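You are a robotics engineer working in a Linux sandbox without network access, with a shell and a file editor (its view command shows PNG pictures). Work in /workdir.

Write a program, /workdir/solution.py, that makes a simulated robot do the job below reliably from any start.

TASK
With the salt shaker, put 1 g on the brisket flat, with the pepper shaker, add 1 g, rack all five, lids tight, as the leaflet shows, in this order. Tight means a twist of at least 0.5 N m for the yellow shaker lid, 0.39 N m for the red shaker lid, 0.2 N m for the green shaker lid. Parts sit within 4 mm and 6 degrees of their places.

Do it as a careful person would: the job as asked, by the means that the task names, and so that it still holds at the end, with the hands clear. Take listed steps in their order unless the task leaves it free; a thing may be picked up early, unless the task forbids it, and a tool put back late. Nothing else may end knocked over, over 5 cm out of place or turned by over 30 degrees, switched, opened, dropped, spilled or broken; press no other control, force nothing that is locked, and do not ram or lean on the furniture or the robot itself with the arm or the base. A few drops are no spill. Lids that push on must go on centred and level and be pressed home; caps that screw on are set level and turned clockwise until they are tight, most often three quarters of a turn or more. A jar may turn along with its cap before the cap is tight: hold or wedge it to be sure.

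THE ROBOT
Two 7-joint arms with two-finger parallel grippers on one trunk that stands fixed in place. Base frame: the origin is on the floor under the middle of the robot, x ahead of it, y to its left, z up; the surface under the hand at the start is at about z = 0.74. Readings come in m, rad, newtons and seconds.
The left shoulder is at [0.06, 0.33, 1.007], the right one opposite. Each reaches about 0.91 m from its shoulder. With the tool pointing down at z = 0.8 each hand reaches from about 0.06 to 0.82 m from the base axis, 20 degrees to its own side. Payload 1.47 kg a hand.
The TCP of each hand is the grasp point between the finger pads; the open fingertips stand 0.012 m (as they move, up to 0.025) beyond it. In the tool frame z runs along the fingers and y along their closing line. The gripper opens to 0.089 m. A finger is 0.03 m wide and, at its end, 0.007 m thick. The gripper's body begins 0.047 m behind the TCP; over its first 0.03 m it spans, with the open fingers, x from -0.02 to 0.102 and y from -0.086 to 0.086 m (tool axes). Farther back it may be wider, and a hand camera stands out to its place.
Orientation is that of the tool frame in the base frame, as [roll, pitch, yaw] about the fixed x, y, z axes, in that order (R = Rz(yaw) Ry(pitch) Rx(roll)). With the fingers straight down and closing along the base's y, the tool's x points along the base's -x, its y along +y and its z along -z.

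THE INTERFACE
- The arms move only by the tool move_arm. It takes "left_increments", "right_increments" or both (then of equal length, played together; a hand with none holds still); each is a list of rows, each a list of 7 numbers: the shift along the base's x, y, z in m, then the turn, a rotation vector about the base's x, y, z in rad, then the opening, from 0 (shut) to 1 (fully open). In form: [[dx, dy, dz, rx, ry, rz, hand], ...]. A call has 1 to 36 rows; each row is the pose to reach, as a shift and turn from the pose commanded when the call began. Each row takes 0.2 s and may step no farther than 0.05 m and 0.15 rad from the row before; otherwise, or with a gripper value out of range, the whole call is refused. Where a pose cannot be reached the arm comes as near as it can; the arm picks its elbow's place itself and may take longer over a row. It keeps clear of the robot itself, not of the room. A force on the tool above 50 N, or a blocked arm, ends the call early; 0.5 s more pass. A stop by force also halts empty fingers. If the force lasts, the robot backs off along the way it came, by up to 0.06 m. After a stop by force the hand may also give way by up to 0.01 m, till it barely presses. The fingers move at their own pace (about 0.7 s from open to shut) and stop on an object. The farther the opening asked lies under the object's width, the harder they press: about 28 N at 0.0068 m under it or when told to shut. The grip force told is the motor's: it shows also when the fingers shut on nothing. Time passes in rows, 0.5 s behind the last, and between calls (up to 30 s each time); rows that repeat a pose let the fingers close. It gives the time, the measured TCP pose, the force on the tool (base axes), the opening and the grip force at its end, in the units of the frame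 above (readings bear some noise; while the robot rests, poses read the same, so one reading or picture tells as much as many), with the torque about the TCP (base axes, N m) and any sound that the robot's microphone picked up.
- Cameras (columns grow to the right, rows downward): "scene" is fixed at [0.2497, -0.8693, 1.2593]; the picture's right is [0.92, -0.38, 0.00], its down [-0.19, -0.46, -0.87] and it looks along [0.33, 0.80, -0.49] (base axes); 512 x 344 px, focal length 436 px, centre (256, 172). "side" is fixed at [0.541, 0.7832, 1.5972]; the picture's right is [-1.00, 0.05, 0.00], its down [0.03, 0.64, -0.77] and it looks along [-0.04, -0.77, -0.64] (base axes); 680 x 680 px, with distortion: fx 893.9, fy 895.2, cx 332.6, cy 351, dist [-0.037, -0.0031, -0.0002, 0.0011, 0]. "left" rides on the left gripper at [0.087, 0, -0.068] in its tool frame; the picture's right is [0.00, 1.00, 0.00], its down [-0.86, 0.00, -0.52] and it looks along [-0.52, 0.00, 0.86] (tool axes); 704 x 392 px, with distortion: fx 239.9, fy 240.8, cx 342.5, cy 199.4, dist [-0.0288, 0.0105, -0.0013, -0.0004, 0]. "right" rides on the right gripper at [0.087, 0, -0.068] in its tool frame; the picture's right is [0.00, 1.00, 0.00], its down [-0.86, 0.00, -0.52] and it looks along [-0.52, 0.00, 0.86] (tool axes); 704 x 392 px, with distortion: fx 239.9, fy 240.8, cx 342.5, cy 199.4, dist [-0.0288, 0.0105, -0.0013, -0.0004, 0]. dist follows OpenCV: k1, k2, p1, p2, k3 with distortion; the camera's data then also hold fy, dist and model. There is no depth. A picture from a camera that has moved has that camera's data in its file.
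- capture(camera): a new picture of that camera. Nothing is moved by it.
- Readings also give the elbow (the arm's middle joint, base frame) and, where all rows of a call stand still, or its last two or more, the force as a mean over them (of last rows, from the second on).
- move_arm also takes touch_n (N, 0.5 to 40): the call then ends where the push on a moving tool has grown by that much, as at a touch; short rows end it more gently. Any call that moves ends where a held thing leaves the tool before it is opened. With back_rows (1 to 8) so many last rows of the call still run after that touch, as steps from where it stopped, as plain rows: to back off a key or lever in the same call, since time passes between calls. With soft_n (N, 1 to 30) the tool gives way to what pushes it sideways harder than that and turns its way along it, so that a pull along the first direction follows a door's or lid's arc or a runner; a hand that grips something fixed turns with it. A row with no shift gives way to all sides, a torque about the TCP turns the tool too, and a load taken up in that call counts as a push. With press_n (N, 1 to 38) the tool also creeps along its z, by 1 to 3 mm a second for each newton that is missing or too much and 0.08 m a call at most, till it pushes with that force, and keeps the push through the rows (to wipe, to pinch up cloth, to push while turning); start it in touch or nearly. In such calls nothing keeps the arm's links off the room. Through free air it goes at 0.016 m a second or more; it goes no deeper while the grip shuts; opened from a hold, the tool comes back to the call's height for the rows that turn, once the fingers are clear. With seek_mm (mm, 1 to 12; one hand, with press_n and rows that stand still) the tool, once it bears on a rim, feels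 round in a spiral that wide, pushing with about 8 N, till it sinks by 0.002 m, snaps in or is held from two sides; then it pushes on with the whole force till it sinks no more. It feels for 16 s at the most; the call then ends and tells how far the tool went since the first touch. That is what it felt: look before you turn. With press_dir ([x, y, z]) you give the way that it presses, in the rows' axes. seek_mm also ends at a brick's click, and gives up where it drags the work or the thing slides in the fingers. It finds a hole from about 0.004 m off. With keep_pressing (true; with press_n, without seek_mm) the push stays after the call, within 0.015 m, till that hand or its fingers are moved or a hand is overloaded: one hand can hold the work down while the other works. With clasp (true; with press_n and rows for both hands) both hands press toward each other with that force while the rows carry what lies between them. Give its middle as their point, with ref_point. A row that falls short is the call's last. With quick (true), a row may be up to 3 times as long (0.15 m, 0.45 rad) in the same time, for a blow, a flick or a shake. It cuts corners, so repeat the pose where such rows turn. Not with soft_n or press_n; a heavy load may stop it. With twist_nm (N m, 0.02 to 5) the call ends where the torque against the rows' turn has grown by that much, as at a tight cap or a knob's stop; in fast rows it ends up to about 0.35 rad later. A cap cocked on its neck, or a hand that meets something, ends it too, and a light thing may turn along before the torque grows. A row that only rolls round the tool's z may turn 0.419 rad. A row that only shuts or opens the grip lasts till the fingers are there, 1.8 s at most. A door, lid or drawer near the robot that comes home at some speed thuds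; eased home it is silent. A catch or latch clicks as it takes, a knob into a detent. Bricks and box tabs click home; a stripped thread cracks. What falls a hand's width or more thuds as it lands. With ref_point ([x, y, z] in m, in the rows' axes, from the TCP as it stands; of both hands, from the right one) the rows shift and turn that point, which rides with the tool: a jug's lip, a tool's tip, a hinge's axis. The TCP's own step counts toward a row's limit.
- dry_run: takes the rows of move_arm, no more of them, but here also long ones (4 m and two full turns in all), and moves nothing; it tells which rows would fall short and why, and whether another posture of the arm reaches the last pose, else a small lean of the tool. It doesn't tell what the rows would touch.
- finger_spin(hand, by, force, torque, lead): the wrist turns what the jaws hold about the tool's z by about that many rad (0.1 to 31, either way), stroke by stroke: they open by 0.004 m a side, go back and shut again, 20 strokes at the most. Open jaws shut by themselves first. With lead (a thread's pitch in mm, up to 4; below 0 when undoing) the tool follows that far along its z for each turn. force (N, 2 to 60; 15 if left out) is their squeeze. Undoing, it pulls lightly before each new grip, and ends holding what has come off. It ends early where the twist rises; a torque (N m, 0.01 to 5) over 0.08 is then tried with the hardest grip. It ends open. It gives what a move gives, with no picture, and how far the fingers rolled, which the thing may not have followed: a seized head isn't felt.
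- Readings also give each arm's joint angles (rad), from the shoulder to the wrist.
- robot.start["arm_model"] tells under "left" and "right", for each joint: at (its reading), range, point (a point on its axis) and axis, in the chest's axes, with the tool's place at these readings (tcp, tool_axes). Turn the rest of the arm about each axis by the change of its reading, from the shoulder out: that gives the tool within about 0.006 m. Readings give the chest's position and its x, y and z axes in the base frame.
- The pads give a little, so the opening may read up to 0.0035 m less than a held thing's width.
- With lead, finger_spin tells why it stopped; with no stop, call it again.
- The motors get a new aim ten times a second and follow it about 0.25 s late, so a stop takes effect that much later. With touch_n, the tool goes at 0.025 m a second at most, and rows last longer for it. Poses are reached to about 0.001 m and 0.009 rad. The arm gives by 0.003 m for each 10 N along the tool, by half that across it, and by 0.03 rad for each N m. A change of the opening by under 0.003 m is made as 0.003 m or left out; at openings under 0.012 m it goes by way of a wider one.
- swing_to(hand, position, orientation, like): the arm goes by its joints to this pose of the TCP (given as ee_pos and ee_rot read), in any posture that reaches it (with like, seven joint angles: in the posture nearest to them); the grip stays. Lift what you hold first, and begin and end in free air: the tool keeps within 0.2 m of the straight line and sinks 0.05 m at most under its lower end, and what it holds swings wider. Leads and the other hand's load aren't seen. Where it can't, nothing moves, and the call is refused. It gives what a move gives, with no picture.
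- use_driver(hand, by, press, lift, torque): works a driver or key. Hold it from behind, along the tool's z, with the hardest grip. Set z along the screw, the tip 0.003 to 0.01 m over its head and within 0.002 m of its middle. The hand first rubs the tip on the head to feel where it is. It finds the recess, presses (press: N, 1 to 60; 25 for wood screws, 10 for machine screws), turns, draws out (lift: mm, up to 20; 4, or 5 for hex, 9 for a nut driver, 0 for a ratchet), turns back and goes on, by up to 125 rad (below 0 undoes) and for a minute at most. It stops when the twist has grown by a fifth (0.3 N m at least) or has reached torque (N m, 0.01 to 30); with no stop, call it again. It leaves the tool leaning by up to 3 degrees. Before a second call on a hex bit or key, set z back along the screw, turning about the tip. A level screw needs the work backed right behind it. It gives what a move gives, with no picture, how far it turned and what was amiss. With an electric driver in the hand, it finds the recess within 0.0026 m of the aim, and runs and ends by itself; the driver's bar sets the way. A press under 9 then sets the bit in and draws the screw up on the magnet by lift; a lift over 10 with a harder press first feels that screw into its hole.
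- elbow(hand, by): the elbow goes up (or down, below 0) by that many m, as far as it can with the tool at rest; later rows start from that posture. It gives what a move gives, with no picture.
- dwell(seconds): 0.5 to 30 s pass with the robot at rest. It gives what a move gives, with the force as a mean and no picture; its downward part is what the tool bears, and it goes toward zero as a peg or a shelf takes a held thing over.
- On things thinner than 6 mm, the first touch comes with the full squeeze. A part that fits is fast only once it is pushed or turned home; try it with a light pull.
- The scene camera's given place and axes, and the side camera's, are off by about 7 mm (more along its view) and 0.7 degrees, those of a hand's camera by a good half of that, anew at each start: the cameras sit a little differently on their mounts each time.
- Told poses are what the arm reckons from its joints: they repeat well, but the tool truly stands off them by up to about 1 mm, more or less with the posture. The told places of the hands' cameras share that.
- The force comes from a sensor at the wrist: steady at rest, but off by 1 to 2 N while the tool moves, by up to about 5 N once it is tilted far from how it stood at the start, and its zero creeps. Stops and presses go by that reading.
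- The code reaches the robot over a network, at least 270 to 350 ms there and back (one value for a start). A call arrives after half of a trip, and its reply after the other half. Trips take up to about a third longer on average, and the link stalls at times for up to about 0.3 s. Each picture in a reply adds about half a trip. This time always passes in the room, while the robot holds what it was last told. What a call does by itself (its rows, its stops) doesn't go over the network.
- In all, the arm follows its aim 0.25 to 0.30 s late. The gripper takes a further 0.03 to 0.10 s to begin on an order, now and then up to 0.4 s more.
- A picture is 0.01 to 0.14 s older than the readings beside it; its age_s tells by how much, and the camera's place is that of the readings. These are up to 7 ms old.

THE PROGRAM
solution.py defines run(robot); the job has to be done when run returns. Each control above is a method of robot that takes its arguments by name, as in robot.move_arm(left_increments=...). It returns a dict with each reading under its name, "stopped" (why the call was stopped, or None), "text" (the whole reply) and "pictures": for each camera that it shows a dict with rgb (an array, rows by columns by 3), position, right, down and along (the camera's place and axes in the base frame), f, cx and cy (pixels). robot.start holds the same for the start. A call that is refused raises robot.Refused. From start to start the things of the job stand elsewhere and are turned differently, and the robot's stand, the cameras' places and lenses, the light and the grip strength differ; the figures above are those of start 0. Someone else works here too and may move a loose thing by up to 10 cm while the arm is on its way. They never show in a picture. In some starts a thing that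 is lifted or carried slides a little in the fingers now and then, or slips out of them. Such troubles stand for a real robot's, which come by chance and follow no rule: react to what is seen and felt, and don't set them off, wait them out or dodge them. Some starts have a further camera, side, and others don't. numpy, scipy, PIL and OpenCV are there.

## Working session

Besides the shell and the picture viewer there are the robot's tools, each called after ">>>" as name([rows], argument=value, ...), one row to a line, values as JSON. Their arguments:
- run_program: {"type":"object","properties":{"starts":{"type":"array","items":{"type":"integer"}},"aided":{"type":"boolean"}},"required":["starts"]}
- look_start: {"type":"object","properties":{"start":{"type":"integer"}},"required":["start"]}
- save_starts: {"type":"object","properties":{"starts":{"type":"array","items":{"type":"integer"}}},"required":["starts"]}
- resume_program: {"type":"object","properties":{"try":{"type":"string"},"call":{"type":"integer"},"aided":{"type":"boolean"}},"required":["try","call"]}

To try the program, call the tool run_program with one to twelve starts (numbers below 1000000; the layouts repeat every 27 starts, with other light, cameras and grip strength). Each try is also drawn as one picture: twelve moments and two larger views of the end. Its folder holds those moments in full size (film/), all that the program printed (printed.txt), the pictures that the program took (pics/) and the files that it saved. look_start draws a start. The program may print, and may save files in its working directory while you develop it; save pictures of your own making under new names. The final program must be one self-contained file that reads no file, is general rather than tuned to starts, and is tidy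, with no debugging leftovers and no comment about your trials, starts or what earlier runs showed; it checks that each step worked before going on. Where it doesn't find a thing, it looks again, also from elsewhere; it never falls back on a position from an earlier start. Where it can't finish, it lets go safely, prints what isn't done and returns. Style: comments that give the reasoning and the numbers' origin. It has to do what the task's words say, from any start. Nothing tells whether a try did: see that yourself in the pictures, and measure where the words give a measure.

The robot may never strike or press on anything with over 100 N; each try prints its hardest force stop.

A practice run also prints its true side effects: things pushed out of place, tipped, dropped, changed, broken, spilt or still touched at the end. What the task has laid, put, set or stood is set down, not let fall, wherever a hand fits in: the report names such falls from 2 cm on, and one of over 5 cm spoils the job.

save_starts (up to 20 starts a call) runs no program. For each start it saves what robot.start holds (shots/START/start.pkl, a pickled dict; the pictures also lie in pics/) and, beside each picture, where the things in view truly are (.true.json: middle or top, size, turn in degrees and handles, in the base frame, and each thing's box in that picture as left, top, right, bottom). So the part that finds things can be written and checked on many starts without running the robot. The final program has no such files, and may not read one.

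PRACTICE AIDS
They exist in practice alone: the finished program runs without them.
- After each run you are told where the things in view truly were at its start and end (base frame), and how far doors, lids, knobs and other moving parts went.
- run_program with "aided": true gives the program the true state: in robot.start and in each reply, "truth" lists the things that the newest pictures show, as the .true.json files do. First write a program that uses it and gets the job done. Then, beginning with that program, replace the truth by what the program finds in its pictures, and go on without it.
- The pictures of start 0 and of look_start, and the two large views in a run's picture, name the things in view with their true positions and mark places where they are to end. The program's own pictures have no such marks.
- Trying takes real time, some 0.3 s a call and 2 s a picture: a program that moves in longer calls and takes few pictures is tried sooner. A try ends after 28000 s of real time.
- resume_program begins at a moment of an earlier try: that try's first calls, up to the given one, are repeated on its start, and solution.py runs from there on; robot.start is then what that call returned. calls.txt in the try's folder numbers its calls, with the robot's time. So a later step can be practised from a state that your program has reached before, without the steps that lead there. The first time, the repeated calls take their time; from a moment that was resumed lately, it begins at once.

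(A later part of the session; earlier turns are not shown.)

```bash
cd /workdir; cat src/p3_arm.py src/p4_plan.py
```

```text
# ---------------------------------------------------------------- the arms

ROW_STEP, ROW_TWIST = 0.04, 0.14  # a little under the limits of a row


class Chain:
    """An arm's joints, to tell beforehand which poses it reaches with room to spare."""

    def __init__(self, model, chest):
        self.rest = np.array(model["at"])
        self.points, self.axes = np.array(model["point"]) + chest, unit(np.array(model["axis"]))
        self.tcp = np.array(model["tcp"]) + chest
        self.tool = Rotation.from_matrix(np.array(model["tool_axes"]).T).as_matrix()
        self.low, self.high = np.array(model["range"]).T + [[0.2], [-0.2]]
        # The elbow is straight at 0.4 rad; near there the arm may flip over and jam.
        self.low[3] = 0.78

    def _links(self, joints):
        spin, shift = np.tile(np.eye(3), (len(joints), 1, 1)), np.zeros((len(joints), 3))
        points, axes = [], []
        for point, axis, angles in zip(self.points, self.axes, (joints - self.rest).T):
            points.append(spin @ point + shift)
            axes.append(spin @ axis)
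            spin = spin @ turn(angles[:, None] * axis)
            shift = points[-1] - spin @ point
        return np.array(points), np.array(axes), spin @ self.tcp + shift, spin @ self.tool

    def forward(self, joints):
        """TCPs, tool axes and Jacobians for rows of joint angles; a radian weighs as much as 0.3 m."""
        points, axes, tcp, tool = self._links(joints)
        return tcp, tool, np.concatenate([np.cross(axes, tcp - points), 0.3 * axes], -1).transpose(1, 2, 0)

    def wrist_points(self, joints):
        """Points on the housing of the sixth joint, which hangs low behind a hand that lies nearly level."""
        points, axes, _, _ = self._links(joints[None])
        return cylinder_points(points[5, 0] + 0.095 * axes[5, 0], 0.045, 0.19, axes[5, 0])

    def solve(self, poses):
        """Joint angles for each pose, elbow up, and whether they reach it."""
        positions, frames = (np.array(part) for part in zip(*poses))
        outward = unit((positions - 0.25 * frames[:, :, 2] - self.points[0]) * LEVEL)
        joints = np.tile([0.0, 0.2, 0.0, 1.6, 0.0, 1.2, 0.0], (len(poses), 1))
        joints[:, 0] = azimuth_of(outward) * np.sign(self.axes[0, 2])
        forearm = np.sign(self.axes[4] @ (self.points[5] - self.points[3]))
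        joints[:, 4] = 1.6 * forearm * np.cross(outward, frames[:, :, 2])[:, 2]
        joints[:, 5] -= 1.4 * np.arcsin(np.clip(np.sum(frames[:, :, 2] * outward, 1), -1, 1))
        _, now, jacobian = self.forward(joints)
        joints[:, 6] = np.arctan2(np.sum(np.cross(now[:, :, 0], frames[:, :, 0]) * jacobian[:, 3:, 6] / 0.3, 1),
                                  np.sum(now[:, :, 0] * frames[:, :, 0], 1))
        for count in range(30):
            tcp, now, jacobian = self.forward(joints)
            error = np.c_[positions - tcp, 0.15 * np.cross(now, frames, axis=1).sum(-1)]
            # The spare joint's worth goes to keeping the elbow over the line from shoulder to wrist.
            tidy = -0.3 * (count < 20) * joints * (np.arange(7) == 2)
            wanted = error / np.maximum(length(error) / 0.12, 1)[:, None] - np.einsum("nij,nj->ni", jacobian, tidy)
            pull = np.linalg.solve(jacobian @ jacobian.transpose(0, 2, 1) + 3e-4 * np.eye(6), wanted[..., None])
            joints = np.clip(joints + tidy + np.einsum("nij,ni->nj", jacobian, pull[..., 0]), self.low, self.high)
        # With the wrist nearly straight, joints 5 and 7 whirl round and run into their ends.
        return joints, (length(error) < 0.0015) & (joints[:, 5] > 0.3)

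    def follows(self, poses):
        """Are all these neighbouring poses reached, with no joint having to go the long way round?"""
        joints, reached = self.solve(poses)
        return reached.all() and np.all(np.abs(np.diff(joints, axis=0)) < 1.5)


class Arm:
    """One arm: its moves, its readings and what it holds."""

    def __init__(self, robot, hand):
        self.robot, self.hand, self.reply = robot, hand, robot.start
        self.chain = Chain(robot.start["arm_model"][hand], np.array(robot.start["chest position"]))
        self.shoulder = self.chain.points[0]
        side = np.sign(self.shoulder[1])
        self.rest_pose = self.shoulder * LEVEL + (0.30, 0.22 * side, 1.06), tool_axes(0.5 * side, 0.0)
        self.resting = False
        self.aim, self.opening = self.pose, FULL_OPEN
        self.load = self.grasp = self.lean = None  # the thing held, its top in the tool frame, the tool's lean to it
        self.way_out = []
        self.gains = self.zero = None

    def reading(self, name):
        return np.array(self.reply[f"{self.hand}_{name}"], float)

    @property
    def pose(self):
        return self.reading("ee_pos"), Rotation.from_euler("xyz", self.reading("ee_rot")).as_matrix()

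    @property
    def width(self):
        return float(self.reading("gripper_width"))

    def view(self, mount, reply=None):
        picture = (reply or self.robot.capture(camera=self.hand))["pictures"][self.hand]
        view = View(picture, self.hand, self.pose, self.width, mount, self.gains)
        self.gains = view.gains if self.gains is None else 0.8 * self.gains + 0.2 * view.gains
        return view

    def _increments(self, rows):
        increments, last = [], np.zeros(3)
        for (position, axes), opening in rows:
            # Past half a turn the rotation vector has to grow on, not to jump to the other side.
            rotvec = rotvec_of(axes @ self.aim[1].T)
            last = min(rotvec, rotvec - 2 * np.pi * unit(rotvec), key=lambda v: length(v - last))
            increments.append(np.r_[position - self.aim[0], last, opening / FULL_OPEN].tolist())
        return {f"{self.hand}_increments": increments}

    def _check_load(self):
        if self.load:
            self.load.top = posed(self.grasp, self.pose)
            if self.width < 2 * self.load.radius - 0.010:
                raise Trouble(f"the {self.forget_load().name} slipped out of the fingers")

    def forget_load(self):
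        thing, self.load = self.load, None
        thing.held = False
        if not thing.placed:
            thing.top = at_height(thing.top, BENCH + thing.height)
        return thing

    def play(self, rows, **options):
        """Run rows of (pose, opening).  Tells whether a touch ended them; any other stop is Trouble."""
        while rows:
            # A call takes 36 rows, and its turns have to stay under half a turn.
            turns = np.array([length(rotvec_of(pose[1] @ self.aim[1].T)) for pose, _ in rows[:36]])
            count = np.argmax(np.append(turns, np.pi) > 2.9)
            batch, rows = rows[:count], rows[count:]
            self.reply = self.robot.move_arm(**self._increments(batch), **options)
            self.aim, self.opening = batch[-1]
            short = "out of reach" in self.reply["text"]
            if short or self.reply["stopped"]:
                self.aim = self.pose
            self._check_load()
            if short or self.reply["stopped"] and "touch_n" not in options:
                raise Trouble(f"the {self.hand} arm stopped: {self.reply['stopped'] or 'out of reach'}")
            if self.reply["stopped"]:
                return True
        return False

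    def move(self, path, opening=None, step=ROW_STEP, twist=ROW_TWIST, pressing=False, **options):
        """Go through poses in straight lines, resting a row after each leg so that no corner is cut.

        In free air the way is reckoned from the measured pose, which makes up for the servos'
        offset.  While pressing it is reckoned from the last aim, which keeps the push.
        """
        if not pressing:
            self.aim = self.pose
        poses = []
        for start, end in zip([self.aim] + path, path):
            leg = between(start, end, step, twist)
            poses += leg + [end] * (len(leg) > 1 or end is path[-1])
        return self.play([(pose, self.opening if opening is None else opening) for pose in poses], **options)

    def can_follow(self, path):
        """Ask the robot whether it would get along these poses from the posture it is in."""
        self.aim = self.pose
        rows = [(pose, self.opening) for pose in along([self.aim] + path, 0.2, 0.7)]
        return "would fall short" not in self.robot.dry_run(**self._increments(rows))["text"]

    def grip(self, opening):
        self.play([(self.aim, opening)])

    def swing(self, pose):
        joints, _ = self.chain.solve([pose])
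        self.reply = self.robot.swing_to(hand=self.hand, position=pose[0].tolist(), like=joints[0].tolist(),
                                         orientation=Rotation.from_matrix(pose[1]).as_euler("xyz").tolist())
        self.aim = self.pose
        if self.reply["stopped"]:
            raise Trouble(f"the {self.hand} arm stopped: {self.reply['stopped']}")

    def _felt(self, count):
        """Force and moment in the tool's axes, as a mean of so many readings at rest."""
        felt = []
        for k in range(count):
            if k:
                self.reply = self.robot.dwell(seconds=0.5)
            felt.append(np.array([self.reading("ft_force"), self.reading("moment")]) @ self.pose[1])
        return np.mean(felt, axis=0)

    def tare(self, count=1):
        self.zero = self._felt(count)

    def wrench(self, point, count=1):
        """The force on the tool and its moment about a point, as grown since the tare."""
        force, moment = (self._felt(count) - self.zero) @ self.pose[1].T
        return force, moment + np.cross(self.pose[0] - point, force)


# ---------------------------------------------------------------- choosing how to hold and carry

HOVER = 0.965  # TCP height for travel: the fingertips pass over the skewers
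CARRY = CADDY_FLOOR + 0.12  # a carried thing's foot passes 16 mm over the racked lids
ASIDE = 0.07  # from this far back the camera sees past what the hand holds
PINCH = 0.016  # a thing's axis passes the pads this far behind their tips
PLAY = 0.012  # the fingers open this much wider than the thing
LYING_PLAY = 0.018  # and this much for a fallen shaker, whose place is known less well
AZIMUTH_STEP = 15 * DEG
LEANS = np.array([0, 15, 25, 35, 45, 52]) * DEG
SCREW_LEANS = LEANS[:4]
SIDE_LEANS = np.array([65, 55]) * DEG
# Holds on a lying shaker: the camera's side (degrees from the sieve), the lean, the pads' distance from the
# sieve.  To stand it up, the wrist has to be over the sieve's end, so that it ends up above the bench.
RIGHTING_HOLDS = [(0, -25, 0.045), (0, -25, 0.033), (0, -15, 0.04),
                  (180, 45, 0.045), (180, 45, 0.033), (180, 35, 0.033)]
TURNING_HOLDS = list(product((0, 180), (0, 25, -20, 40), (0.048, 0.03, 0.068)))

# A jar tilted by 14 degrees bears on both sides of its ring (4 mm of play, 22 mm deep).
WEDGE_TILT = 13 * DEG
WEDGE_TWIST = 57 * DEG
# The fingers must close along the tilt, or the lid works out of them; they start ahead of it.
WEDGE_LEAD = 18 * DEG

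# A tin is tipped this far from upright, with the fingers this high: its sieve is then 0.1 m over the meat.
TIPPED_TILT = 145 * DEG
TIPPED_HEIGHT = MEAT_TOP + 0.14
SIDE_DEPTH = 0.045  # for that it is pinched this far under its top, near its centre of mass


@dataclass(eq=False)
class Hold:
    """A way to hold an upright thing at some place, and to come and go."""
    arm: Arm
    thing: Thing
    lean: float
    azimuth: float
    grasp: np.ndarray
    retreat: float
    inserting: bool
    cost: float

    def pose(self, top, rise=0.0, back=0.0):
        axes = tool_axes(self.azimuth, self.lean)
        return top - axes @ self.grasp + rise * UP - back * heading(self.azimuth), axes

    def route(self, top):
        """Poses from the thing's place up to the travelling height."""
        seat = self.pose(top)
        over = CARRY - (top[2] - self.thing.height)
        hover = self.pose(top, max(over, HOVER - seat[0][2]), self.retreat)
        if self.inserting:
            return [seat, self.pose(top, over), self.pose(top, over, self.retreat), hover]
        tips = posed(hand_points(2 * self.thing.radius), seat)[:, 2].min()
        highest = top[2] + self.thing.radius * (self.thing.lying is not None)
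        return [seat, self.pose(top, min(highest - tips, 0.045) + 0.014), hover]


def grasp_of(thing, lean, depth=0.018):
    """Where a thing's top is to sit in the tool frame; the pads pinch a shaker `depth` under it."""
    if thing.kind == "lid":
        # The pads' lowest corner stays 2.5 mm over the bench, or reaches 3 mm under a lid on its jar.
        depth = thing.height - PINCH * np.cos(lean) - PAD_HALF * np.sin(lean) + (0.003 if thing.placed else -0.0025)
    return (fingertip(2 * thing.radius) - PINCH) * UP + depth * up_in_tool(lean)


def load_points(thing, grasp, lean):
    return cylinder_points(grasp, thing.radius, thing.height, up_in_tool(lean))


def tightness(gap):
    """Cost of passing something closely: nothing from 20 mm on, and forbidden under 2 mm."""
    return np.inf if gap < 0.002 else 5 * max(0.0, 1 - gap / 0.02) ** 2


def wedged(pose, top, way, tilt, twist):
    """The pose that holds a racked jar's lid once the jar is tilted that way and the lid twisted."""
    foot = at_height(top, CADDY_FLOOR)
    pose = spun(spun(pose, foot, -twist * UP), foot + 0.02 * way, tilt * np.cross(UP, way))
    return shifted(pose, -0.003 * way * tilt / WEDGE_TILT)  # the foot slides back to the ring's wall


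def tipping(meat, lean, azimuth, sense):
    """Poses that roll a tin from upright to mouth down, with its stream aimed at the meat all along."""
    # The grains scatter 35 mm round a point 12 mm ahead of this aim and 10 mm to its side.
    aim, poses = meat - 0.012 * heading(azimuth) + 0.010 * sense * heading(azimuth + np.pi / 2), []
    for share in np.linspace(0, 1, 31):
        axes = tool_axes(azimuth, lean + share * (TIPPED_TILT - 2 * lean)) @ turn(sense * share * np.pi * UP)
        height = HOVER + min(1.0, 1.5 * share) * (TIPPED_HEIGHT - HOVER)
        # The grains land 0.095 m along the tin's axis from the fingers.
        poses.append((at_height(aim - 0.095 * axes @ up_in_tool(lean), height), axes))
    return poses


class Planner:
    """Chooses hands, leans and paths that the arms reach and that pass clear of everything."""

    def __init__(self, scene, arms):
        self.scene, self.arms = scene, arms

    def gap(self, poses, points, ignore=()):
        return self.scene.clearance(np.concatenate([posed(points, pose) for pose in poses]), ignore)

    def holds(self, arm, thing, top, leans, inserting=False, depth=0.018, every=False):
        """The cheaper ways (or every way) for an arm to hold a thing with its top here."""
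        radial = azimuth_of(top - arm.shoulder)
        holds = [Hold(arm, thing, lean, radial + k * AZIMUTH_STEP,
                      arm.grasp if arm.load is thing else grasp_of(thing, lean, depth), retreat, inserting,
                      0.12 * abs(k) + 3 * retreat)
                 for lean in leans for k in range(-8, 9) for retreat in ((ASIDE,) if inserting else (0.0, ASIDE))]
        routes = [hold.route(top) for hold in holds]
        joints, reached = arm.chain.solve([pose for route in routes for pose in route])
        reached = reached.reshape(len(holds), -1).all(1)
        joints = joints.reshape(len(holds), -1, 7)
        ignore = (thing, self.scene.host_of(thing)) if inserting or thing.placed else (thing,)
        kept, best = [], dict.fromkeys(leans, np.inf)
        for k in sorted(np.flatnonzero(reached), key=lambda k: holds[k].cost):
            hold, route = holds[k], routes[k]
            # The wrist is 0.25 m behind the TCP and has to keep away from the trunk.
            if not every and hold.cost > best[hold.lean] + 0.5 or posed(-0.25 * UP, route[-1])[0] < 0.2:
                continue
            upper = route[1:2] + along(route[1:], 0.025, ROW_TWIST)
            hand = hand_points(2 * thing.radius + PLAY)
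            gap = min(self.gap(between(route[1], route[0], 0.025, ROW_TWIST) + upper, hand, ignore),
                      self.gap(upper, load_points(thing, hold.grasp, hold.lean), ignore),
                      self.scene.clearance(arm.chain.wrist_points(joints[k, 0]), ignore))
            elbow = joints[k, :, 3]
            hold.cost += tightness(gap) + 2 * max(0.0, 1.0 - elbow.min()) + 3 * max(0.0, elbow.max() - 2.6)
            if np.isfinite(hold.cost):
                kept.append(hold)
                best[hold.lean] = min(best[hold.lean], hold.cost)
        return sorted(kept, key=lambda hold: hold.cost)

    def carry(self, arm, load, start, end, ignore=()):
        """A path for a loaded hand: straight if that is clear, else higher or nearer the robot."""
        points = np.concatenate([hand_points(0.05), load])
        for shift in ((0, 0, 0), (0, 0, 0.06), (-0.08, 0, 0.06), (-0.16, 0, 0.0), (-0.16, 0, 0.06)):
            path = [shifted(start, shift), shifted(end, shift), end] if any(shift) else [end]
            poses = along([start] + path, 0.02, ROW_TWIST)
            needed = min(0.012, self.gap([start, end], points, ignore) - 0.002)
            if self.gap(poses, points, ignore) > needed and arm.chain.follows(poses[::2]):
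                return path
        return None

    def transfer(self, thing, goal, inserting, busy):
        """The best hold to take a thing by so that the same hand can put it at the goal; or None."""
        pairs = []
        for arm in self.arms:
            picks = self.holds(arm, thing, thing.top, LEANS)
            leans = sorted({pick.lean for pick in picks})
            places = self.holds(arm, thing, goal, leans, inserting) if leans else []
            # Upright holds are the surest, and a change of hands takes time.
            pairs += [(pick.cost + place.cost + 3 * pick.lean ** 2 + 0.5 * pick.lean + 0.4 * (arm is not busy)
                       + 0.2 * abs(pick.azimuth - place.azimuth), pick, place)
                      for pick, place in product(picks, places)
                      if pick.lean == place.lean and abs(pick.azimuth - place.azimuth) < 2.4]
        for _, pick, place in sorted(pairs, key=lambda pair: pair[0])[:12]:
            if self.carry(pick.arm, load_points(thing, pick.grasp, pick.lean), pick.route(thing.top)[-1],
                          place.route(goal)[-1], (thing,)):
                return pick
        return None

    def placing(self, arm, goal, inserting):
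        """The best hold for the arm's load at the goal and the path to its hovering pose; or None."""
        now = azimuth_of(np.cross(UP, arm.pose[1][:, 1]))
        holds = self.holds(arm, arm.load, goal, [arm.lean], inserting)
        for hold in sorted(holds, key=lambda hold: hold.cost + 0.2 * abs(wrap(hold.azimuth - now)))[:8]:
            route = hold.route(goal)
            path = self.carry(arm, load_points(arm.load, arm.grasp, arm.lean), arm.pose, route[-1])
            if path and arm.can_follow(path + route[::-1]):
                return hold, path
        return None

    def room_at(self, thing, spot):
        """The gap that would be left round a thing standing here."""
        return self.scene.clearance(at_height(spot, BENCH + 0.005)[None], (thing,)) - thing.radius

    def free_spots(self, thing, near):
        """Places for a thing's top where it would stand apart from all else, the near and roomy first."""
        spots = [np.array([x, y, BENCH + thing.height])
                 for x, y in product(np.arange(0.42, 0.70, 0.025), np.arange(-0.3, 0.31, 0.025))]
        rooms = [self.room_at(thing, spot) for spot in spots]
        costs = [length((spot - near) * LEVEL) + 8 * max(0.0, 0.04 - room) for spot, room in zip(spots, rooms)]
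        return [spots[k] for k in np.argsort(costs) if rooms[k] > 0.015]

    def seasoning_arm(self):
        return min(self.arms, key=lambda arm: length(arm.shoulder - self.scene.meat))

    def side_hold(self, tin, top):
        """The best hold on the side of a tin standing here from which it can be tipped; or None."""
        arm = self.seasoning_arm()
        holds = [hold for hold in self.holds(arm, tin, top, SIDE_LEANS, depth=SIDE_DEPTH, every=True)
                 if hold.cost < 3.2]
        holds.sort(key=lambda hold: hold.cost + 6 * (SIDE_LEANS[0] - hold.lean))
        return next((hold for hold in holds[:12]
                     if any(self.seasonings(arm, tin, hold.grasp, hold.lean, hold.route(top)[-1]))), None)

    def lying_holds(self, shaker, top, facing, kinds):
        """Holds of these kinds across a shaker that lies here with its sieve facing that way, the best first."""
        holds = []
        for arm, (side, lean, depth) in product(self.arms, kinds):
            azimuth, lean = facing + side * DEG, lean * DEG
            # With the axis 11 mm behind the tips, the pads' corners stay 4 mm over the bench.
            grasp = (fingertip(2 * shaker.radius) - 0.011) * UP + depth * heading(facing) @ tool_axes(azimuth, lean)
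            hold = Hold(arm, shaker, lean, azimuth, grasp, 0.0, False, 0.0)
            hold.cost = self._lying_cost(hold, top)
            holds.append(hold)
        return sorted((hold for hold in holds if np.isfinite(hold.cost)), key=lambda hold: hold.cost)

    def _lying_cost(self, hold, top):
        route = hold.route(top)
        cost = tightness(self.gap(route[:1] + along(route, 0.02, ROW_TWIST),
                                  hand_points(2 * hold.thing.radius + LYING_PLAY), (hold.thing,)))
        reached = np.isfinite(cost) and posed(-0.25 * UP, route[-1])[0] > 0.2 and hold.arm.chain.follows(route)
        return cost if reached else np.inf

    def turning(self, shaker):
        """How to lay a lying shaker so that it can then be stood up; or None.

        Gives the hold to take it by, the path to its new place, the route down, and its top and facing there.
        """
        picks = self.lying_holds(shaker, shaker.top, shaker.lying, TURNING_HOLDS)[:6]
        spots = self.free_spots(shaker, shaker.top)[:40:4] if picks else []
        for spot, swing in product(spots, DEG * np.array([0, 40, -40, 80, -80, 120, -120])):
            facing = shaker.lying + swing
            top = at_height(spot, shaker.top[2]) + shaker.height / 2 * heading(facing)
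            body = cylinder_points(top, shaker.radius, shaker.height, heading(facing))
            if self.scene.clearance(body, (shaker,)) < 0.015 or not any(
                    hold.cost < 1 for hold in self.lying_holds(shaker, top, facing, RIGHTING_HOLDS)):
                continue
            for pick in picks:
                place = replace(pick, azimuth=pick.azimuth + swing)
                route = place.route(top)
                path = np.isfinite(self._lying_cost(place, top)) and self.carry(
                    pick.arm, (body - route[0][0]) @ route[0][1], pick.route(shaker.top)[-1], route[-1], (shaker,))
                if path:
                    return pick, path, route, top, facing
        return None

    def seasonings(self, arm, tin, grasp, lean, start):
        """Ways to season from this pose: the path over the meat, and the poses that tip the tin there."""
        load = load_points(tin, grasp, lean)
        # Held across the arm's line, the wrist stays bent and has its half turn to give.
        side = np.sign(np.cross(start[0] - arm.shoulder, start[1][:, 2])[2])
        for across in (60, 45, 75, 90):
            azimuth = azimuth_of(self.scene.meat - arm.shoulder) + side * across * DEG
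            poses = tipping(self.scene.meat, lean, azimuth, side)
            if (self.gap(poses[::2], np.concatenate([hand_points(0.05), load]), (tin,)) > 0.015
                    and arm.chain.follows(poses[::3])):
                path = self.carry(arm, load, start, poses[0], (tin,))
                if path:
                    yield path, poses

    def screwing(self, lid):
        """How to screw a racked jar's lid down; or None.

        Gives the hold to wedge the jar by, the azimuths between which strokes can run, and
        the way to tilt the jar.
        """
        options = []
        for arm in self.arms:
            holds = self.holds(arm, lid, lid.top, SCREW_LEANS, every=True)
            for lean in SCREW_LEANS:
                fan = {round((hold.azimuth - holds[0].azimuth) / AZIMUTH_STEP): hold
                       for hold in holds[::-1] if hold.lean == lean}
                for (k, hold), side in product(fan.items(), (1, -1)):
                    low = high = k
                    while high - low < 10 and (low - 1 in fan or high + 1 in fan):
                        low, high = (low - 1, high) if low - 1 in fan and (k - low < 5 or high + 1 not in fan) else (
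                            low, high + 1)
                    way = heading(hold.azimuth + side * np.pi / 2 - WEDGE_LEAD)
                    # The wedging push meets the bench 0.08 m from the jar; the caddy must not tip.
                    support = sum(self.scene.beside_caddy(lid.top + way * np.arange(0.005, 0.09, 0.01)[:, None]) < 0)
                    if high - low >= 2 and support >= 5:
                        cost = 0.5 * hold.cost + 2.5 * lean + 0.4 * (9 - support) + 8 / (high - low)
                        options.append((cost, hold, (fan[high].azimuth, fan[low].azimuth), way))
        best, least = None, np.inf
        for cost, hold, span, way in sorted(options, key=lambda option: option[0]):
            if cost >= least:
                break
            poses = [wedged(hold.pose(lid.top), lid.top, way, tilt, twist)
                     for tilt in (0.0, 1.15 * WEDGE_TILT) for twist in np.linspace(0, WEDGE_TWIST, 4)]
            points = np.concatenate([hand_points(2 * lid.radius), load_points(lid, hold.grasp, hold.lean)])
            cost += tightness(self.gap(poses, points, (lid, self.scene.host_of(lid))))
            if cost < least and hold.arm.chain.solve(poses)[1].all():
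                best, least = (hold, span, way), cost
        return best

    def can_swing(self, arm, pose):
        """Does the hand pass well clear of everything if the joints go straight to this pose?"""
        joints = np.linspace(arm.reading("joint angles"), arm.chain.solve([pose])[0][0], 16)
        poses = list(zip(*arm.chain.forward(joints)[:2]))
        return self.scene.room is None or self.gap(poses, hand_points(FULL_OPEN)) > 0.025

    @staticmethod
    def viewpoint(arm, point, azimuths, distance, lean):
        """The first pose within reach that looks at a point along one of these azimuths; or None."""
        poses = [(at_height(point - distance * heading(azimuth), 1.0), tool_axes(azimuth, lean))
                 for azimuth in azimuths]
        return next((pose for pose, reached in zip(poses, arm.chain.solve(poses)[1]) if reached), None)
```

```bash
cd /workdir; sed -n 1,330p src/p5_job.py
```

```text
# ---------------------------------------------------------------- the job

# A tin that is tipped over slowly gives one spurt and then stops.  Weighed over many tippings, a
# spurt is 0.25 g of salt or 0.2 g of pepper, the same within a tenth each time; fast strokes vary
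# threefold.  The counts lie a little over the gram, so as not to fall short of it.
TIPPINGS = {"white": 5, "black": 6}
TONE_A_TIPPING = {"white": 0.016, "black": -0.017}  # how much a spurt lightens the brisket's middle
TIGHT = {"yellow": 0.5, "red": 0.39, "green": 0.2}  # N m, from the task

# A hand that is aimed into something fixed pushes with about this many N for each m.
STIFFNESS = 1150.0
# The thread has a 3 mm pitch and seats within a turn and a half.
PITCH = 0.003
RUN_DOWN = 600 * DEG

TRIES = 8  # for each step

# Where each hand looks at the bench from: TCP, azimuth, lean.  At a lean of 31 degrees the
# camera looks straight down.  The upright poses turn it right round, which calibrates it.
SURVEY = {"left": [((0.50, 0.30, 1.02), 0, 31), ((0.68, 0.20, 1.00), -10, 31), ((0.52, 0.05, 1.00), -30, 31),
                   ((0.60, 0.12, 0.99), -110, 0), ((0.62, 0.17, 0.99), 70, 0)],
          "right": [((0.42, -0.40, 1.03), 0, 31), ((0.51, -0.44, 1.04), 0, 31), ((0.62, -0.36, 1.02), 0, 31),
                    ((0.64, -0.12, 1.00), 20, 31), ((0.46, -0.07, 1.00), 35, 31), ((0.58, -0.15, 0.99), -70, 0),
                    ((0.58, -0.15, 0.99), 110, 0)]}


def drawn_in(pose):
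    """A pose brought to where nothing tall stands, so that the arm can swing from it."""
    return np.array([min(pose[0][0], 0.6), pose[0][1], max(pose[0][2], 1.0)]), pose[1]


class Job:
    """The steps of the task, and the skills that they share."""

    def __init__(self, robot):
        self.robot = robot
        self.arms = [Arm(robot, hand) for hand in HANDS]
        self.scene = Scene()
        self.planner = Planner(self.scene, self.arms)
        self.busy = None  # the arm that last worked
        self.tipped = dict.fromkeys(TINS, 0)
        self.tone = None  # of the brisket, before the spice that is being put on
        self.fastened = set()

    # ------------------------------------------------ going about and looking

    def swing(self, arm, pose):
        arm.resting, self.scene.open_tracks = False, {}
        try:
            self.swing_clear(arm, pose)
        except self.robot.Refused:
            # The robot refuses a swing that would stray far from the straight line; two shorter ones do not.
            self.swing_clear(arm, arm.rest_pose)
            self.swing_clear(arm, pose)

    def swing_clear(self, arm, pose):
        if self.planner.can_swing(arm, pose):
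            arm.swing(pose)
            return
        arm.move([drawn_in(arm.pose)])
        arm.swing(drawn_in(pose))
        arm.move([pose])

    def park(self, arm):
        if not arm.resting:
            self.swing(arm, arm.rest_pose)
            arm.resting = True

    def travel(self, arm, pose):
        """Bring an empty hand to a pose, with the other one out of its way."""
        for other in self.arms:
            if other is not arm:
                self.park(other)
        self.swing(arm, pose)
        self.busy = arm

    def survey(self, views=(), doubtful=None):
        """Look over the whole bench and find everything; a doubtful part may be placed or not."""
        views = list(views)
        for again in (False, True):
            for arm in self.arms:
                for place, azimuth, lean in SURVEY[arm.hand]:
                    place = np.add(place, (-0.06, 0.05, 0.03) if again else 0.0)
                    self.travel(arm, (place, tool_axes(azimuth * DEG, lean * DEG)))
                    arm.move([arm.aim], FULL_OPEN)  # lets the arm settle for the picture
                    views.append(arm.view(self.scene.mounts[arm.hand]))
            missing = self.scene.take_in(views, fallen=again)
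            if doubtful and doubtful.placed and doubtful.name in missing:
                doubtful.placed = False
                missing = self.scene.take_in(views, fallen=again)
                doubtful.placed = doubtful.name in missing
            if not missing:
                return
        raise DeadEnd("not found: " + ", ".join(missing))

    def look(self, arm):
        """Take a picture.  Gives the things seen, and whether anything has been moved."""
        view = arm.view(self.scene.mounts[arm.hand])
        before = {thing: thing.top for thing in self.scene.exposed()}
        seen = self.scene.watch(view)
        if arm.load:
            self.see_load(arm, view)
        return seen, any(length(thing.top - top) > 0.012 for thing, top in before.items())

    @staticmethod
    def see_load(arm, view):
        """Measure where the held thing sits in the fingers, where it may have slid.  Tells whether it showed."""
        thing, (position, axes) = arm.load, arm.pose
        axis, everywhere = axes @ up_in_tool(arm.lean), np.ones_like(view.clear)
        if (view.place - thing.top) @ axis < 0.02:
            return False  # its top faces away from the camera
        top, match, _ = max((fit_top(view, thing, thing.top + slide * axis, everywhere, axis, np.eye(3))
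                             for slide in np.arange(-0.015, 0.01, 0.0025)), key=lambda fit: fit[1])
        if match < 0.7:
            return False
        # The direction to it is good to 0.7 mm, its distance (told by its size) only to 2 mm.
        ray = unit(top - view.place)
        trusted = axis - (1 - (0.7 / 2) ** 2) * (axis @ ray) * ray
        slide = trusted @ (top - thing.top) / (trusted @ axis)
        height = thing.top @ axis + (slide if abs(slide) > 0.003 else 0.0)
        thing.top = top + ray * (height - top @ axis) / (ray @ axis)
        arm.grasp = (thing.top - position) @ axes
        return True

    # ------------------------------------------------ taking and putting

    def reach_for(self, thing, plan):
        """Bring open fingers round a thing, looking on the way; `plan` chooses the hold."""
        for _ in range(4):
            hold = plan()
            if hold is None:
                raise Trouble(f"no hand gets at the {thing.name}")
            arm = hold.arm
            self.travel(arm, hold.route(thing.top)[-1])
            arm.move([hold.route(thing.top)[-1]], FULL_OPEN)
            seen, moved = self.look(arm)
            if thing not in seen:
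                raise Trouble(f"the {thing.name} is not where it was")
            if moved:
                continue
            _, above, hover = hold.route(thing.top)
            arm.way_out = [hover]
            arm.move([above], 2 * thing.radius + PLAY)
            seen, moved = self.look(arm)
            if not moved and thing not in seen:
                # Either it has just gone, or it shows badly from so near.
                arm.move([hover])
                seen, moved = self.look(arm)
                moved |= thing not in seen
                if not moved:
                    arm.move([above])
            if not moved:
                route = hold.route(thing.top)
                arm.way_out = route[1:]
                if not arm.move([shifted(route[1], -0.005 * UP), route[0]], step=0.005, touch_n=4):
                    self.scene.open_tracks = {}
                    return hold
            self.leave(arm)
        raise Trouble(f"the fingers did not get round the {thing.name}")

    @staticmethod
    def leave(arm):
        """Go the arm's way out, from its nearest pose on."""
        path, arm.way_out = arm.way_out, []
        if path:
            position, axes = arm.pose
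            nearest = np.argmin([length(p - position) + 0.1 * length(rotvec_of(r @ axes.T)) for p, r in path])
            arm.move(path[nearest:])

    @staticmethod
    def pinch(arm, thing):
        arm.grip(0.0)
        if abs(arm.width - 2 * thing.radius) > 0.007:
            raise Trouble(f"the fingers shut to {arm.width:.3f} m, which is not the {thing.name}")

    def take(self, thing, plan):
        """Pick a thing up and bring it to the travelling height; returns the arm."""
        arm = self.reach_for(thing, plan).arm
        self.lift(arm, thing)
        return arm

    def lift(self, arm, thing):
        self.pinch(arm, thing)
        position, axes = arm.pose
        arm.grasp = (thing.top - position) @ axes * (1, 0, 1)  # the fingers centre it between them
        arm.lean = np.arctan2(thing.axis @ axes[:, 0], -thing.axis @ axes[:, 2])
        arm.load, thing.held, thing.stood, thing.lying = thing, True, thing.top, None
        self.leave(arm)
        self.look(arm)

    def let_go(self, arm):
        arm.aim = arm.pose
        opening = 2 * arm.load.radius + PLAY
        arm.forget_load()
        arm.grip(opening)
        self.scene.open_tracks = {}
        self.leave(arm)

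    def set_down(self, arm, spots):
        """Stand the load on the bench, at the first of these places that it can be brought to."""
        early = np.zeros(3)  # where its top was when it last touched too soon
        for spot in spots[:40]:
            plan = (length((spot - early) * LEVEL) > 0.06 and self.planner.room_at(arm.load, spot) > 0.003
                    and self.planner.placing(arm, spot, False))
            if not plan:
                continue
            hold, path = plan
            route = hold.route(spot)
            arm.move(path)
            if self.look(arm)[1]:
                return self.set_down(arm, spots)
            hold.grasp, arm.way_out = arm.grasp, route[1:]
            arm.move([route[1]])
            if arm.move([hold.pose(spot, -0.022)], step=0.005, touch_n=3):
                # A lid under it makes it touch 17 mm too soon.  If it does the same elsewhere,
                # it has slid in the fingers unseen, and this is the bench.
                if arm.load.top[2] < spot[2] + 0.012 or abs(arm.load.top[2] - early[2]) < 0.004:
                    return self.let_go(arm)
                early = arm.load.top
            self.leave(arm)
        raise Trouble(f"found no place to stand the {arm.load.name}")

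    def shift(self, thing, spots):
        """Move a thing to where it is easier to get at."""
        def plan():
            return next(filter(None, (self.planner.transfer(thing, spot, False, self.busy) for spot in spots[:4])), None)

        self.set_down(self.take(thing, plan), spots)

    def make_room(self, thing, plan):
        """If no hold can be planned, move away the neighbours that are in the way."""
        loose = [other for other in self.scene.parts() if other is not thing and not other.placed
                 and other.lying is None and thing.gap(other.top) < 0.15]
        loose.sort(key=lambda other: thing.gap(at_height(other.top, thing.top[2])))
        for away in (chosen for count in range(3) for chosen in combinations(loose[:4], count)):
            for other in away:
                other.held = True  # plans pass over what is held
            helps = plan()
            for other in away:
                other.held = False
            if helps:
                for other in away:
                    self.shift(other, [spot for spot in self.planner.free_spots(other, other.top)
                                       if thing.gap(spot) > 0.14])
                return

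    def stand_up(self, shaker):
        """Take a shaker that has fallen over, and stand it on the bench again."""
        def holds():
            return self.planner.lying_holds(shaker, shaker.top, shaker.lying, RIGHTING_HOLDS)

        self.make_room(shaker, lambda: holds() or self.planner.turning(shaker))
        if not holds():
            self.lay_round(shaker)
        if not holds():
            raise Trouble(f"no hand gets at the fallen {shaker.name}")
        self.set_down(self.take_lying(holds()[0]), self.planner.free_spots(shaker, shaker.top))

    def lay_round(self, shaker):
        """Lay a fallen shaker at a place and in a direction from which a hand can stand it up."""
        plan = self.planner.turning(shaker)
        if plan:
            hold, path, route, top, facing = plan
            arm = self.take_lying(hold)
            arm.move(path + [route[1]])
            arm.way_out = route[1:]
            arm.move([shifted(route[0], -0.006 * UP)], step=0.005, touch_n=3)
            self.let_go(arm)
            shaker.top, shaker.lying = top, facing

    def take_lying(self, hold):
        arm, shaker = hold.arm, hold.thing
        seat, above, hover = hold.route(shaker.top)
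        self.travel(arm, hover)
        arm.way_out = [above, hover]
        arm.move([hover, above], 2 * shaker.radius + LYING_PLAY)
        if arm.move([shifted(above, -0.005 * UP), seat], step=0.005, touch_n=4):
            raise Trouble(f"the fingers did not get round the fallen {shaker.name}")
        self.lift(arm, shaker)
        return arm

    def take_for_seat(self, thing):
        """Take a part by a hold that serves at its seat, by way of the bench's middle if none does."""
        def plan():
            return self.planner.transfer(thing, self.scene.seat_of(thing), True, self.busy)

        if not plan():
            self.shift(thing, self.planner.free_spots(thing, np.array([0.52, 0.0, BENCH])))
        return self.take(thing, plan)

    def line_up(self, arm):
        """Carry the load to just short of its seat, and look at both from there; returns the hold."""
        thing, host = arm.load, self.scene.host_of(arm.load)
        for _ in range(4):
            plan = self.planner.placing(arm, self.scene.seat_of(thing), True)
            if plan is None:
                raise Trouble(f"the {thing.name} cannot be brought to its seat")
            hold, path = plan
            aside, hover = hold.route(self.scene.seat_of(thing))[2:]
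            arm.move(path + [hover])
            seen, moved = self.look(arm)
            if not moved and hover[0][2] > aside[0][2] + 0.02:
                arm.way_out = [hover]
                arm.move([aside, aside])
                near, moved = self.look(arm)
                seen += near
            if moved:
                self.leave(arm)
            elif host in seen or host.kind == "ring" and any(t.kind == "ring" or t.placed for t in seen):
                hold.grasp = arm.grasp
                return hold
            else:
                break
        raise Trouble(f"the {host.name} is not where it was")

    def insert(self, arm):
        """Lower a shaker into its ring or a lid over its shaker, feeling for the middle."""
        hold, thing = self.line_up(arm), arm.load
        seat = self.scene.seat_of(thing)
        # The rims meet this far above the seat, and a lid rests on its thread or bead 4 mm above it.
        rim, sunk = (RING_TOP - CADDY_FLOOR, 0.011) if thing.kind == "shaker" else (0.0135, 0.0085)
        route = hold.route(seat)
        arm.way_out = [route[1], route[-1]]
        arm.move([route[1], hold.pose(seat, rim + 0.008)])
        for _ in range(12):
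            arm.move([hold.pose(seat, rim + 0.005)])
            arm.tare()
            arm.move([hold.pose(seat, rim + 0.002), hold.pose(seat, -0.008)], step=0.003, touch_n=3)
            while thing.top[2] > seat[2] + sunk:
                # A rim that is only grazed lets it by at a little more push.
```

```bash
cd /workdir; sed -n 331,650p src/p5_job.py
```

```text
                arm.move([shifted(arm.aim, -0.004 * UP)], pressing=True)
                force, moment = arm.wrench(thing.top - thing.height * UP, 2)
                if force[2] > 2:
                    break
                arm.move([shifted(arm.pose, (seat[2] - 0.008 - thing.top[2]) * UP)], step=0.003, touch_n=3)
            if thing.top[2] <= seat[2] + sunk:
                return hold
            # It stands on the rim, and the moment tells on which side.  A lid has to go
            # towards that side, a shaker away from it.
            arm.move([shifted(arm.pose, 0.004 * UP)], pressing=True)
            seat = seat + 0.001 * unit(np.cross(UP, moment)) * (1 if thing.kind == "lid" else -1)
        raise Trouble(f"the {thing.name} does not go down onto its seat")

    def leave_seated(self, arm):
        """Let go of a part at its seat, and see that it stays there."""
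        thing = arm.load
        thing.placed = True
        if thing.kind == "shaker" or thing in self.fastened:
            thing.top = at_height(thing.top, self.scene.seat_of(thing)[2])
        self.let_go(arm)
        if thing not in self.look(arm)[0] or length((thing.top - self.scene.host_of(thing).top) * LEVEL) > 0.006:
            raise Trouble(f"the {thing.name} does not show at its seat")

    # ------------------------------------------------ the steps

    def season(self, colour):
        """Put a gram from a tin on the brisket, and see that it shows there; if not, try once more."""
        if self.tone is None:
            self.tone = self.look_at_meat()
        for total in (TIPPINGS[colour], 2 * TIPPINGS[colour]):
            while self.tipped[colour] < total:
                self.tip_tin(self.scene.things["shaker", colour], total)
            # The tone is too coarse to weigh by: a third of the usual change will do.
            tone = self.look_at_meat()
            if (tone - self.tone) / TONE_A_TIPPING[colour] > TIPPINGS[colour] / 3:
                self.tone = tone
                return
        raise DeadEnd(f"no {SPICE[colour]} shows on the brisket")

    def look_at_meat(self):
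        """Look straight down on the brisket, following it if it has been moved; gives its tone."""
        arm = self.planner.seasoning_arm()
        for _ in range(3):
            azimuths = azimuth_of(self.scene.meat - arm.shoulder) + DEG * np.array([0, 30, -30, 60, -60])
            pose = self.planner.viewpoint(arm, self.scene.meat, azimuths, 0.04, 31 * DEG)
            if pose is None:
                raise Trouble("the brisket is out of reach")
            self.travel(arm, pose)
            arm.move([pose], FULL_OPEN)
            view = arm.view(self.scene.mounts[arm.hand])
            meat = meat_sighting(view, view.clear_above(MEAT_TOP, self.scene.parts()))
            # Within 12 mm the known place is kept, so that the tones are those of one patch.
            if meat is None or not 0.012 < length(meat - self.scene.meat) < 0.15:
                break
            self.scene.meat = meat
        return tone_of(view, self.scene.meat)

    def tip_tin(self, tin, total):
        """Take a tin, tip it over the brisket up to this many times in all, and stand it back."""
        if not self.planner.side_hold(tin, tin.top):
            self.shift(tin, [spot for spot in self.planner.free_spots(tin, tin.top)[:30]
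                             if self.planner.side_hold(tin, spot)])
        arm = self.take(tin, lambda: self.planner.side_hold(tin, tin.top))
        for _ in range(3):
            plans = self.planner.seasonings(arm, tin, arm.grasp, arm.lean, arm.pose)
            path, poses = next((plan for plan in plans if arm.can_follow(plan[0] + plan[1][::3])), (None, None))
            if not path:
                raise Trouble("the brisket is out of reach")
            arm.move(path)
            if self.meat_stays(arm):
                break
        while self.tipped[tin.colour] < total:
            self.tipped[tin.colour] += 1
            arm.way_out = poses[::-1]
            arm.play([(pose, 0.0) for pose in poses + poses[-1:]])
            self.leave(arm)
            # Once it has slid it hangs off its centre of mass and would swivel, so it is taken afresh.
            if (not self.see_load(arm, arm.view(self.scene.mounts[arm.hand]))
                    or length(arm.grasp - grasp_of(tin, arm.lean, SIDE_DEPTH)) > 0.009):
                break
        self.set_down(arm, [tin.stood] + self.planner.free_spots(tin, tin.stood))

    def meat_stays(self, arm):
        """The tin hides the meat from its own hand, so the other hand checks that it is still there."""
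        other = next(a for a in self.arms if a is not arm)
        side = np.sign(arm.shoulder[1])
        pose = self.planner.viewpoint(other, self.scene.meat, side * DEG * np.array([90, 75, 60]), 0.32, 50 * DEG)
        if pose is None:
            return True
        self.swing(other, pose)
        view = other.view(self.scene.mounts[other.hand])
        self.park(other)
        meat = meat_sighting(view, view.clear_above(MEAT_TOP, self.scene.parts()))
        # From so low a viewpoint its middle is only good to 25 mm.
        if meat is None or length(meat - self.scene.meat) < 0.035:
            return True
        self.scene.meat = meat
        return False

    def rack(self, colour):
        shaker = self.scene.things["shaker", colour]
        if not shaker.placed:
            arm = self.take_for_seat(shaker)
            self.insert(arm)
            self.leave_seated(arm)

    def press_lid(self, colour):
        """Put a tin's lid on and press it until it clicks."""
        lid = self.scene.things["lid", colour]
        if not lid.placed:
            arm = self.take_for_seat(lid)
            self.insert(arm)
        elif lid in self.fastened:
            return
        else:
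            arm = self.take_hold_of_seated(lid)
        rest, give = arm.aim, np.zeros(3)
        # It clicks at 11 to 14 N; the pads begin to slip at 30 N.
        for push in (8, 14, 18, 22, 26):
            give += (arm.wrench(lid.top)[0] - push * UP) / STIFFNESS
            arm.move([shifted(rest, give)], step=0.004, pressing=True)
            if "snap" in arm.reply["text"]:
                self.fastened.add(lid)
                break
        arm.move([arm.pose], step=0.005, pressing=True)
        self.leave_seated(arm)
        if lid not in self.fastened:
            raise Trouble(f"the {lid.name} did not click")

    def take_hold_of_seated(self, lid):
        def plan():
            holds = [hold for arm in self.arms for hold in self.planner.holds(arm, lid, lid.top, LEANS)]
            return min(holds, key=lambda hold: hold.cost + 3 * hold.lean, default=None)

        hold = self.reach_for(lid, plan)
        arm = hold.arm
        self.pinch(arm, lid)
        arm.tare()
        arm.load, arm.grasp, arm.lean, lid.held = lid, hold.grasp, hold.lean, True
        return arm

    def screw_lid(self, colour):
        """Put a jar's lid on, run it down its thread and tighten it."""
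        lid = self.scene.things["lid", colour]
        if not lid.placed:
            arm = self.take_for_seat(lid)
            self.insert(arm)
            self.leave_seated(arm)
        plans = []

        def plan():
            plans[:] = [self.planner.screwing(lid)]
            return plans[0] and plans[0][0]

        # The goal lies 15 % and the sensor's noise above what the task asks.
        goal, best, turns = 1.15 * TIGHT[colour] + 0.02, 0.0, RUN_DOWN
        for _ in range(4):
            hold = self.reach_for(lid, plan)
            _, span, way = plans[0]
            self.run_down(hold, span, turns)
            best = max(best, self.tighten(hold, way, goal))
            lid.top = at_height(lid.top, self.scene.seat_of(lid)[2])
            self.leave(hold.arm)
            if best >= goal:
                break
            turns = RUN_DOWN / 2 if best < 0.15 else 0.0  # under 0.15 N m it has not met its seat yet
        if best < 1.06 * TIGHT[colour]:
            raise Trouble(f"the {lid.name} took only {best:.2f} N m")
        self.fastened.add(lid)

    def press_down(self, arm, pose, push):
        """Push straight down from a pose; returns the offset of the aim that does it.

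        The arm gives slantwise, so the sideways force is measured and taken out.
        """
        give = -push * UP / STIFFNESS
        arm.move([shifted(pose, give)], step=0.005, pressing=True)
        return give + (arm.wrench(pose[0])[0] - push * UP) / STIFFNESS

    def run_down(self, hold, span, total):
        """Turn a lid clockwise in strokes, pressing so that its thread takes and the jar stands still."""
        arm, lid, azimuth = hold.arm, hold.thing, hold.azimuth
        loose = 2 * lid.radius + 0.008

        def arc(start, end):
            azimuths = np.linspace(start, end, int(abs(end - start) / ROW_TWIST) + 2)
            return [replace(hold, azimuth=a).pose(lid.top) for a in azimuths]

        give = None
        while total > 0:
            end = max(span[1], span[0] - max(total, 0.5))
            arm.play([(pose, loose) for pose in arc(azimuth, span[0])])
            stroke = arc(span[0], end)
            arm.move(stroke[:1])
            if give is None:
                arm.tare()
            self.pinch(arm, lid)
            if give is None:
                give = self.press_down(arm, stroke[0], 9.0)
            arm.play([(shifted(stroke[0], give / 2), 0.0)] * 2
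                     + [(shifted(pose, give - UP * PITCH * k * ROW_TWIST / (2 * np.pi)), 0.0)
                        for k, pose in enumerate(stroke)] + [(stroke[-1], 0.0)] * 3 + [(stroke[-1], loose)])
            total, azimuth = total - (span[0] - end), end
        arm.play([(pose, loose) for pose in arc(azimuth, hold.azimuth)])

    def tighten(self, hold, way, goal):
        """Twist a lid with its jar wedged in the ring; returns the greatest twist that it bore.

        Upright, the jar turns along from 0.1 N m on.  Pressed with 10 N and tilted against
        its ring with 5 N, it holds 0.7 N m; from 7 N on the caddy would slide.
        """
        arm, lid = hold.arm, hold.thing
        start = hold.pose(lid.top)
        arm.move([start])
        self.pinch(arm, lid)
        arm.tare(3)
        upright = give = self.press_down(arm, start, 10.0)
        axis = turn(WEDGE_TILT * np.cross(UP, way)) @ UP
        twist, torques, best = 0.0, [0.0], 0.0
        for _ in range(28):
            arm.move([shifted(wedged(start, lid.top, way, WEDGE_TILT, twist), give)], step=0.005, twist=0.07,
                     pressing=True)
            force, moment = arm.wrench(posed(hold.grasp, arm.pose))
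            torques.append(moment @ axis)
            best = max(best, np.mean(torques[-2:]))  # one reading is good to 0.02 N m
            if best >= goal or twist >= WEDGE_TWIST:
                break
            lack = 5.0 * way - 10.0 * UP + force
            give = give + 0.9 * lack / STIFFNESS
            if lack @ way < 1.5:
                twist += 0.06
        # Ease the twist and the wedge, stand the jar up still pressed, and only then unload it.
        twist -= 0.03
        arm.move([shifted(wedged(start, lid.top, way, WEDGE_TILT, twist), give - 5.0 * way / STIFFNESS),
                  shifted(wedged(start, lid.top, way, 0.0, twist), upright), wedged(start, lid.top, way, 0.0, twist)],
                 step=0.005, twist=0.05, pressing=True)
        arm.grip(2 * lid.radius + 0.008)
        arm.way_out = [shifted(arm.aim, 0.035 * UP)] + hold.route(lid.top)[-1:]
        return best

    def check_rack(self):
        """See from above that all five lids sit over their rings."""
        unseen = {self.scene.things["lid", colour] for colour in COLOURS}
        middle = at_height(self.scene.caddy, BENCH)
        for arm in sorted(self.arms, key=lambda arm: arm is not self.busy):
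            pose = self.planner.viewpoint(arm, middle, [azimuth_of(middle - arm.shoulder)], 0.1, 31 * DEG)
            if pose and unseen:
                self.travel(arm, pose)
                arm.move([pose], FULL_OPEN)
                unseen -= {lid for lid in self.look(arm)[0]
                           if length((lid.top - ring_top(self.scene.caddy, lid.colour)) * LEVEL) < 0.006}
        if unseen:
            raise Trouble("not seen in the rack: " + ", ".join(lid.name for lid in unseen))

    # ------------------------------------------------ order and recovery

    def clear_hands(self):
        """Stand down whatever is held, and lift the hands off the work."""
        for arm in self.arms:
            if arm.load and arm.load.placed:
                arm.forget_load()
            if not arm.load and arm.opening < arm.width - 0.003:
                arm.aim = arm.pose
                arm.grip(min(arm.width + PLAY, FULL_OPEN))
            self.leave(arm)
            if arm.load:
                self.set_down(arm, self.planner.free_spots(arm.load, arm.load.top))

    def steps(self):
        """What is to be done, in order: (name, action, the part that it places)."""
        def part(kind, colour):
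            return self.scene.things[kind, colour]

        return ([(f"{SPICE[c]} on the brisket", partial(self.season, c), None) for c in ("white", "black")]
                + [(f"rack the {SPICE[c]}", partial(self.rack, c), part("shaker", c)) for c in JARS]
                + [(f"screw on the {c} lid", partial(self.screw_lid, c), part("lid", c)) for c in JARS]
                + [(f"rack the {SPICE[c]}", partial(self.rack, c), part("shaker", c)) for c in TINS]
                + [(f"press on the {c} lid", partial(self.press_lid, c), part("lid", c)) for c in TINS]
                + [("the last check", self.check_rack, None)])

    def attempt(self, action, part):
        """Run a step; after trouble clear the hands, look over the bench afresh and run it again."""
        for tries_left in range(TRIES - 1, -1, -1):
            try:
                if tries_left < TRIES - 1:
                    self.clear_hands()
                    self.survey(doubtful=part)
                    for shaker in [thing for thing in self.scene.parts() if thing.lying is not None]:
                        self.stand_up(shaker)
                return action()
            except (Trouble, self.robot.Refused) as trouble:
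                print(f"Trouble: {trouble}")
                if not tries_left or isinstance(trouble, DeadEnd):
                    raise

    def run(self):
        steps = self.steps()
        try:
            self.survey([arm.view(self.scene.mounts[arm.hand], self.robot.start) for arm in self.arms])
            while steps:
                self.attempt(*steps[0][1:])
                steps.pop(0)
        except (Trouble, self.robot.Refused) as trouble:
            print(f"Stopped, {trouble}.  Not done: {', '.join(name for name, _, _ in steps)}.")
        else:
            print("Seasoned, racked and capped.")
        for tidy in [self.clear_hands] + [partial(self.park, arm) for arm in self.arms]:
            try:
                tidy()
            except (Trouble, self.robot.Refused) as trouble:
                print(f"While clearing the hands: {trouble}")


def run(robot):
    Job(robot).run()
```

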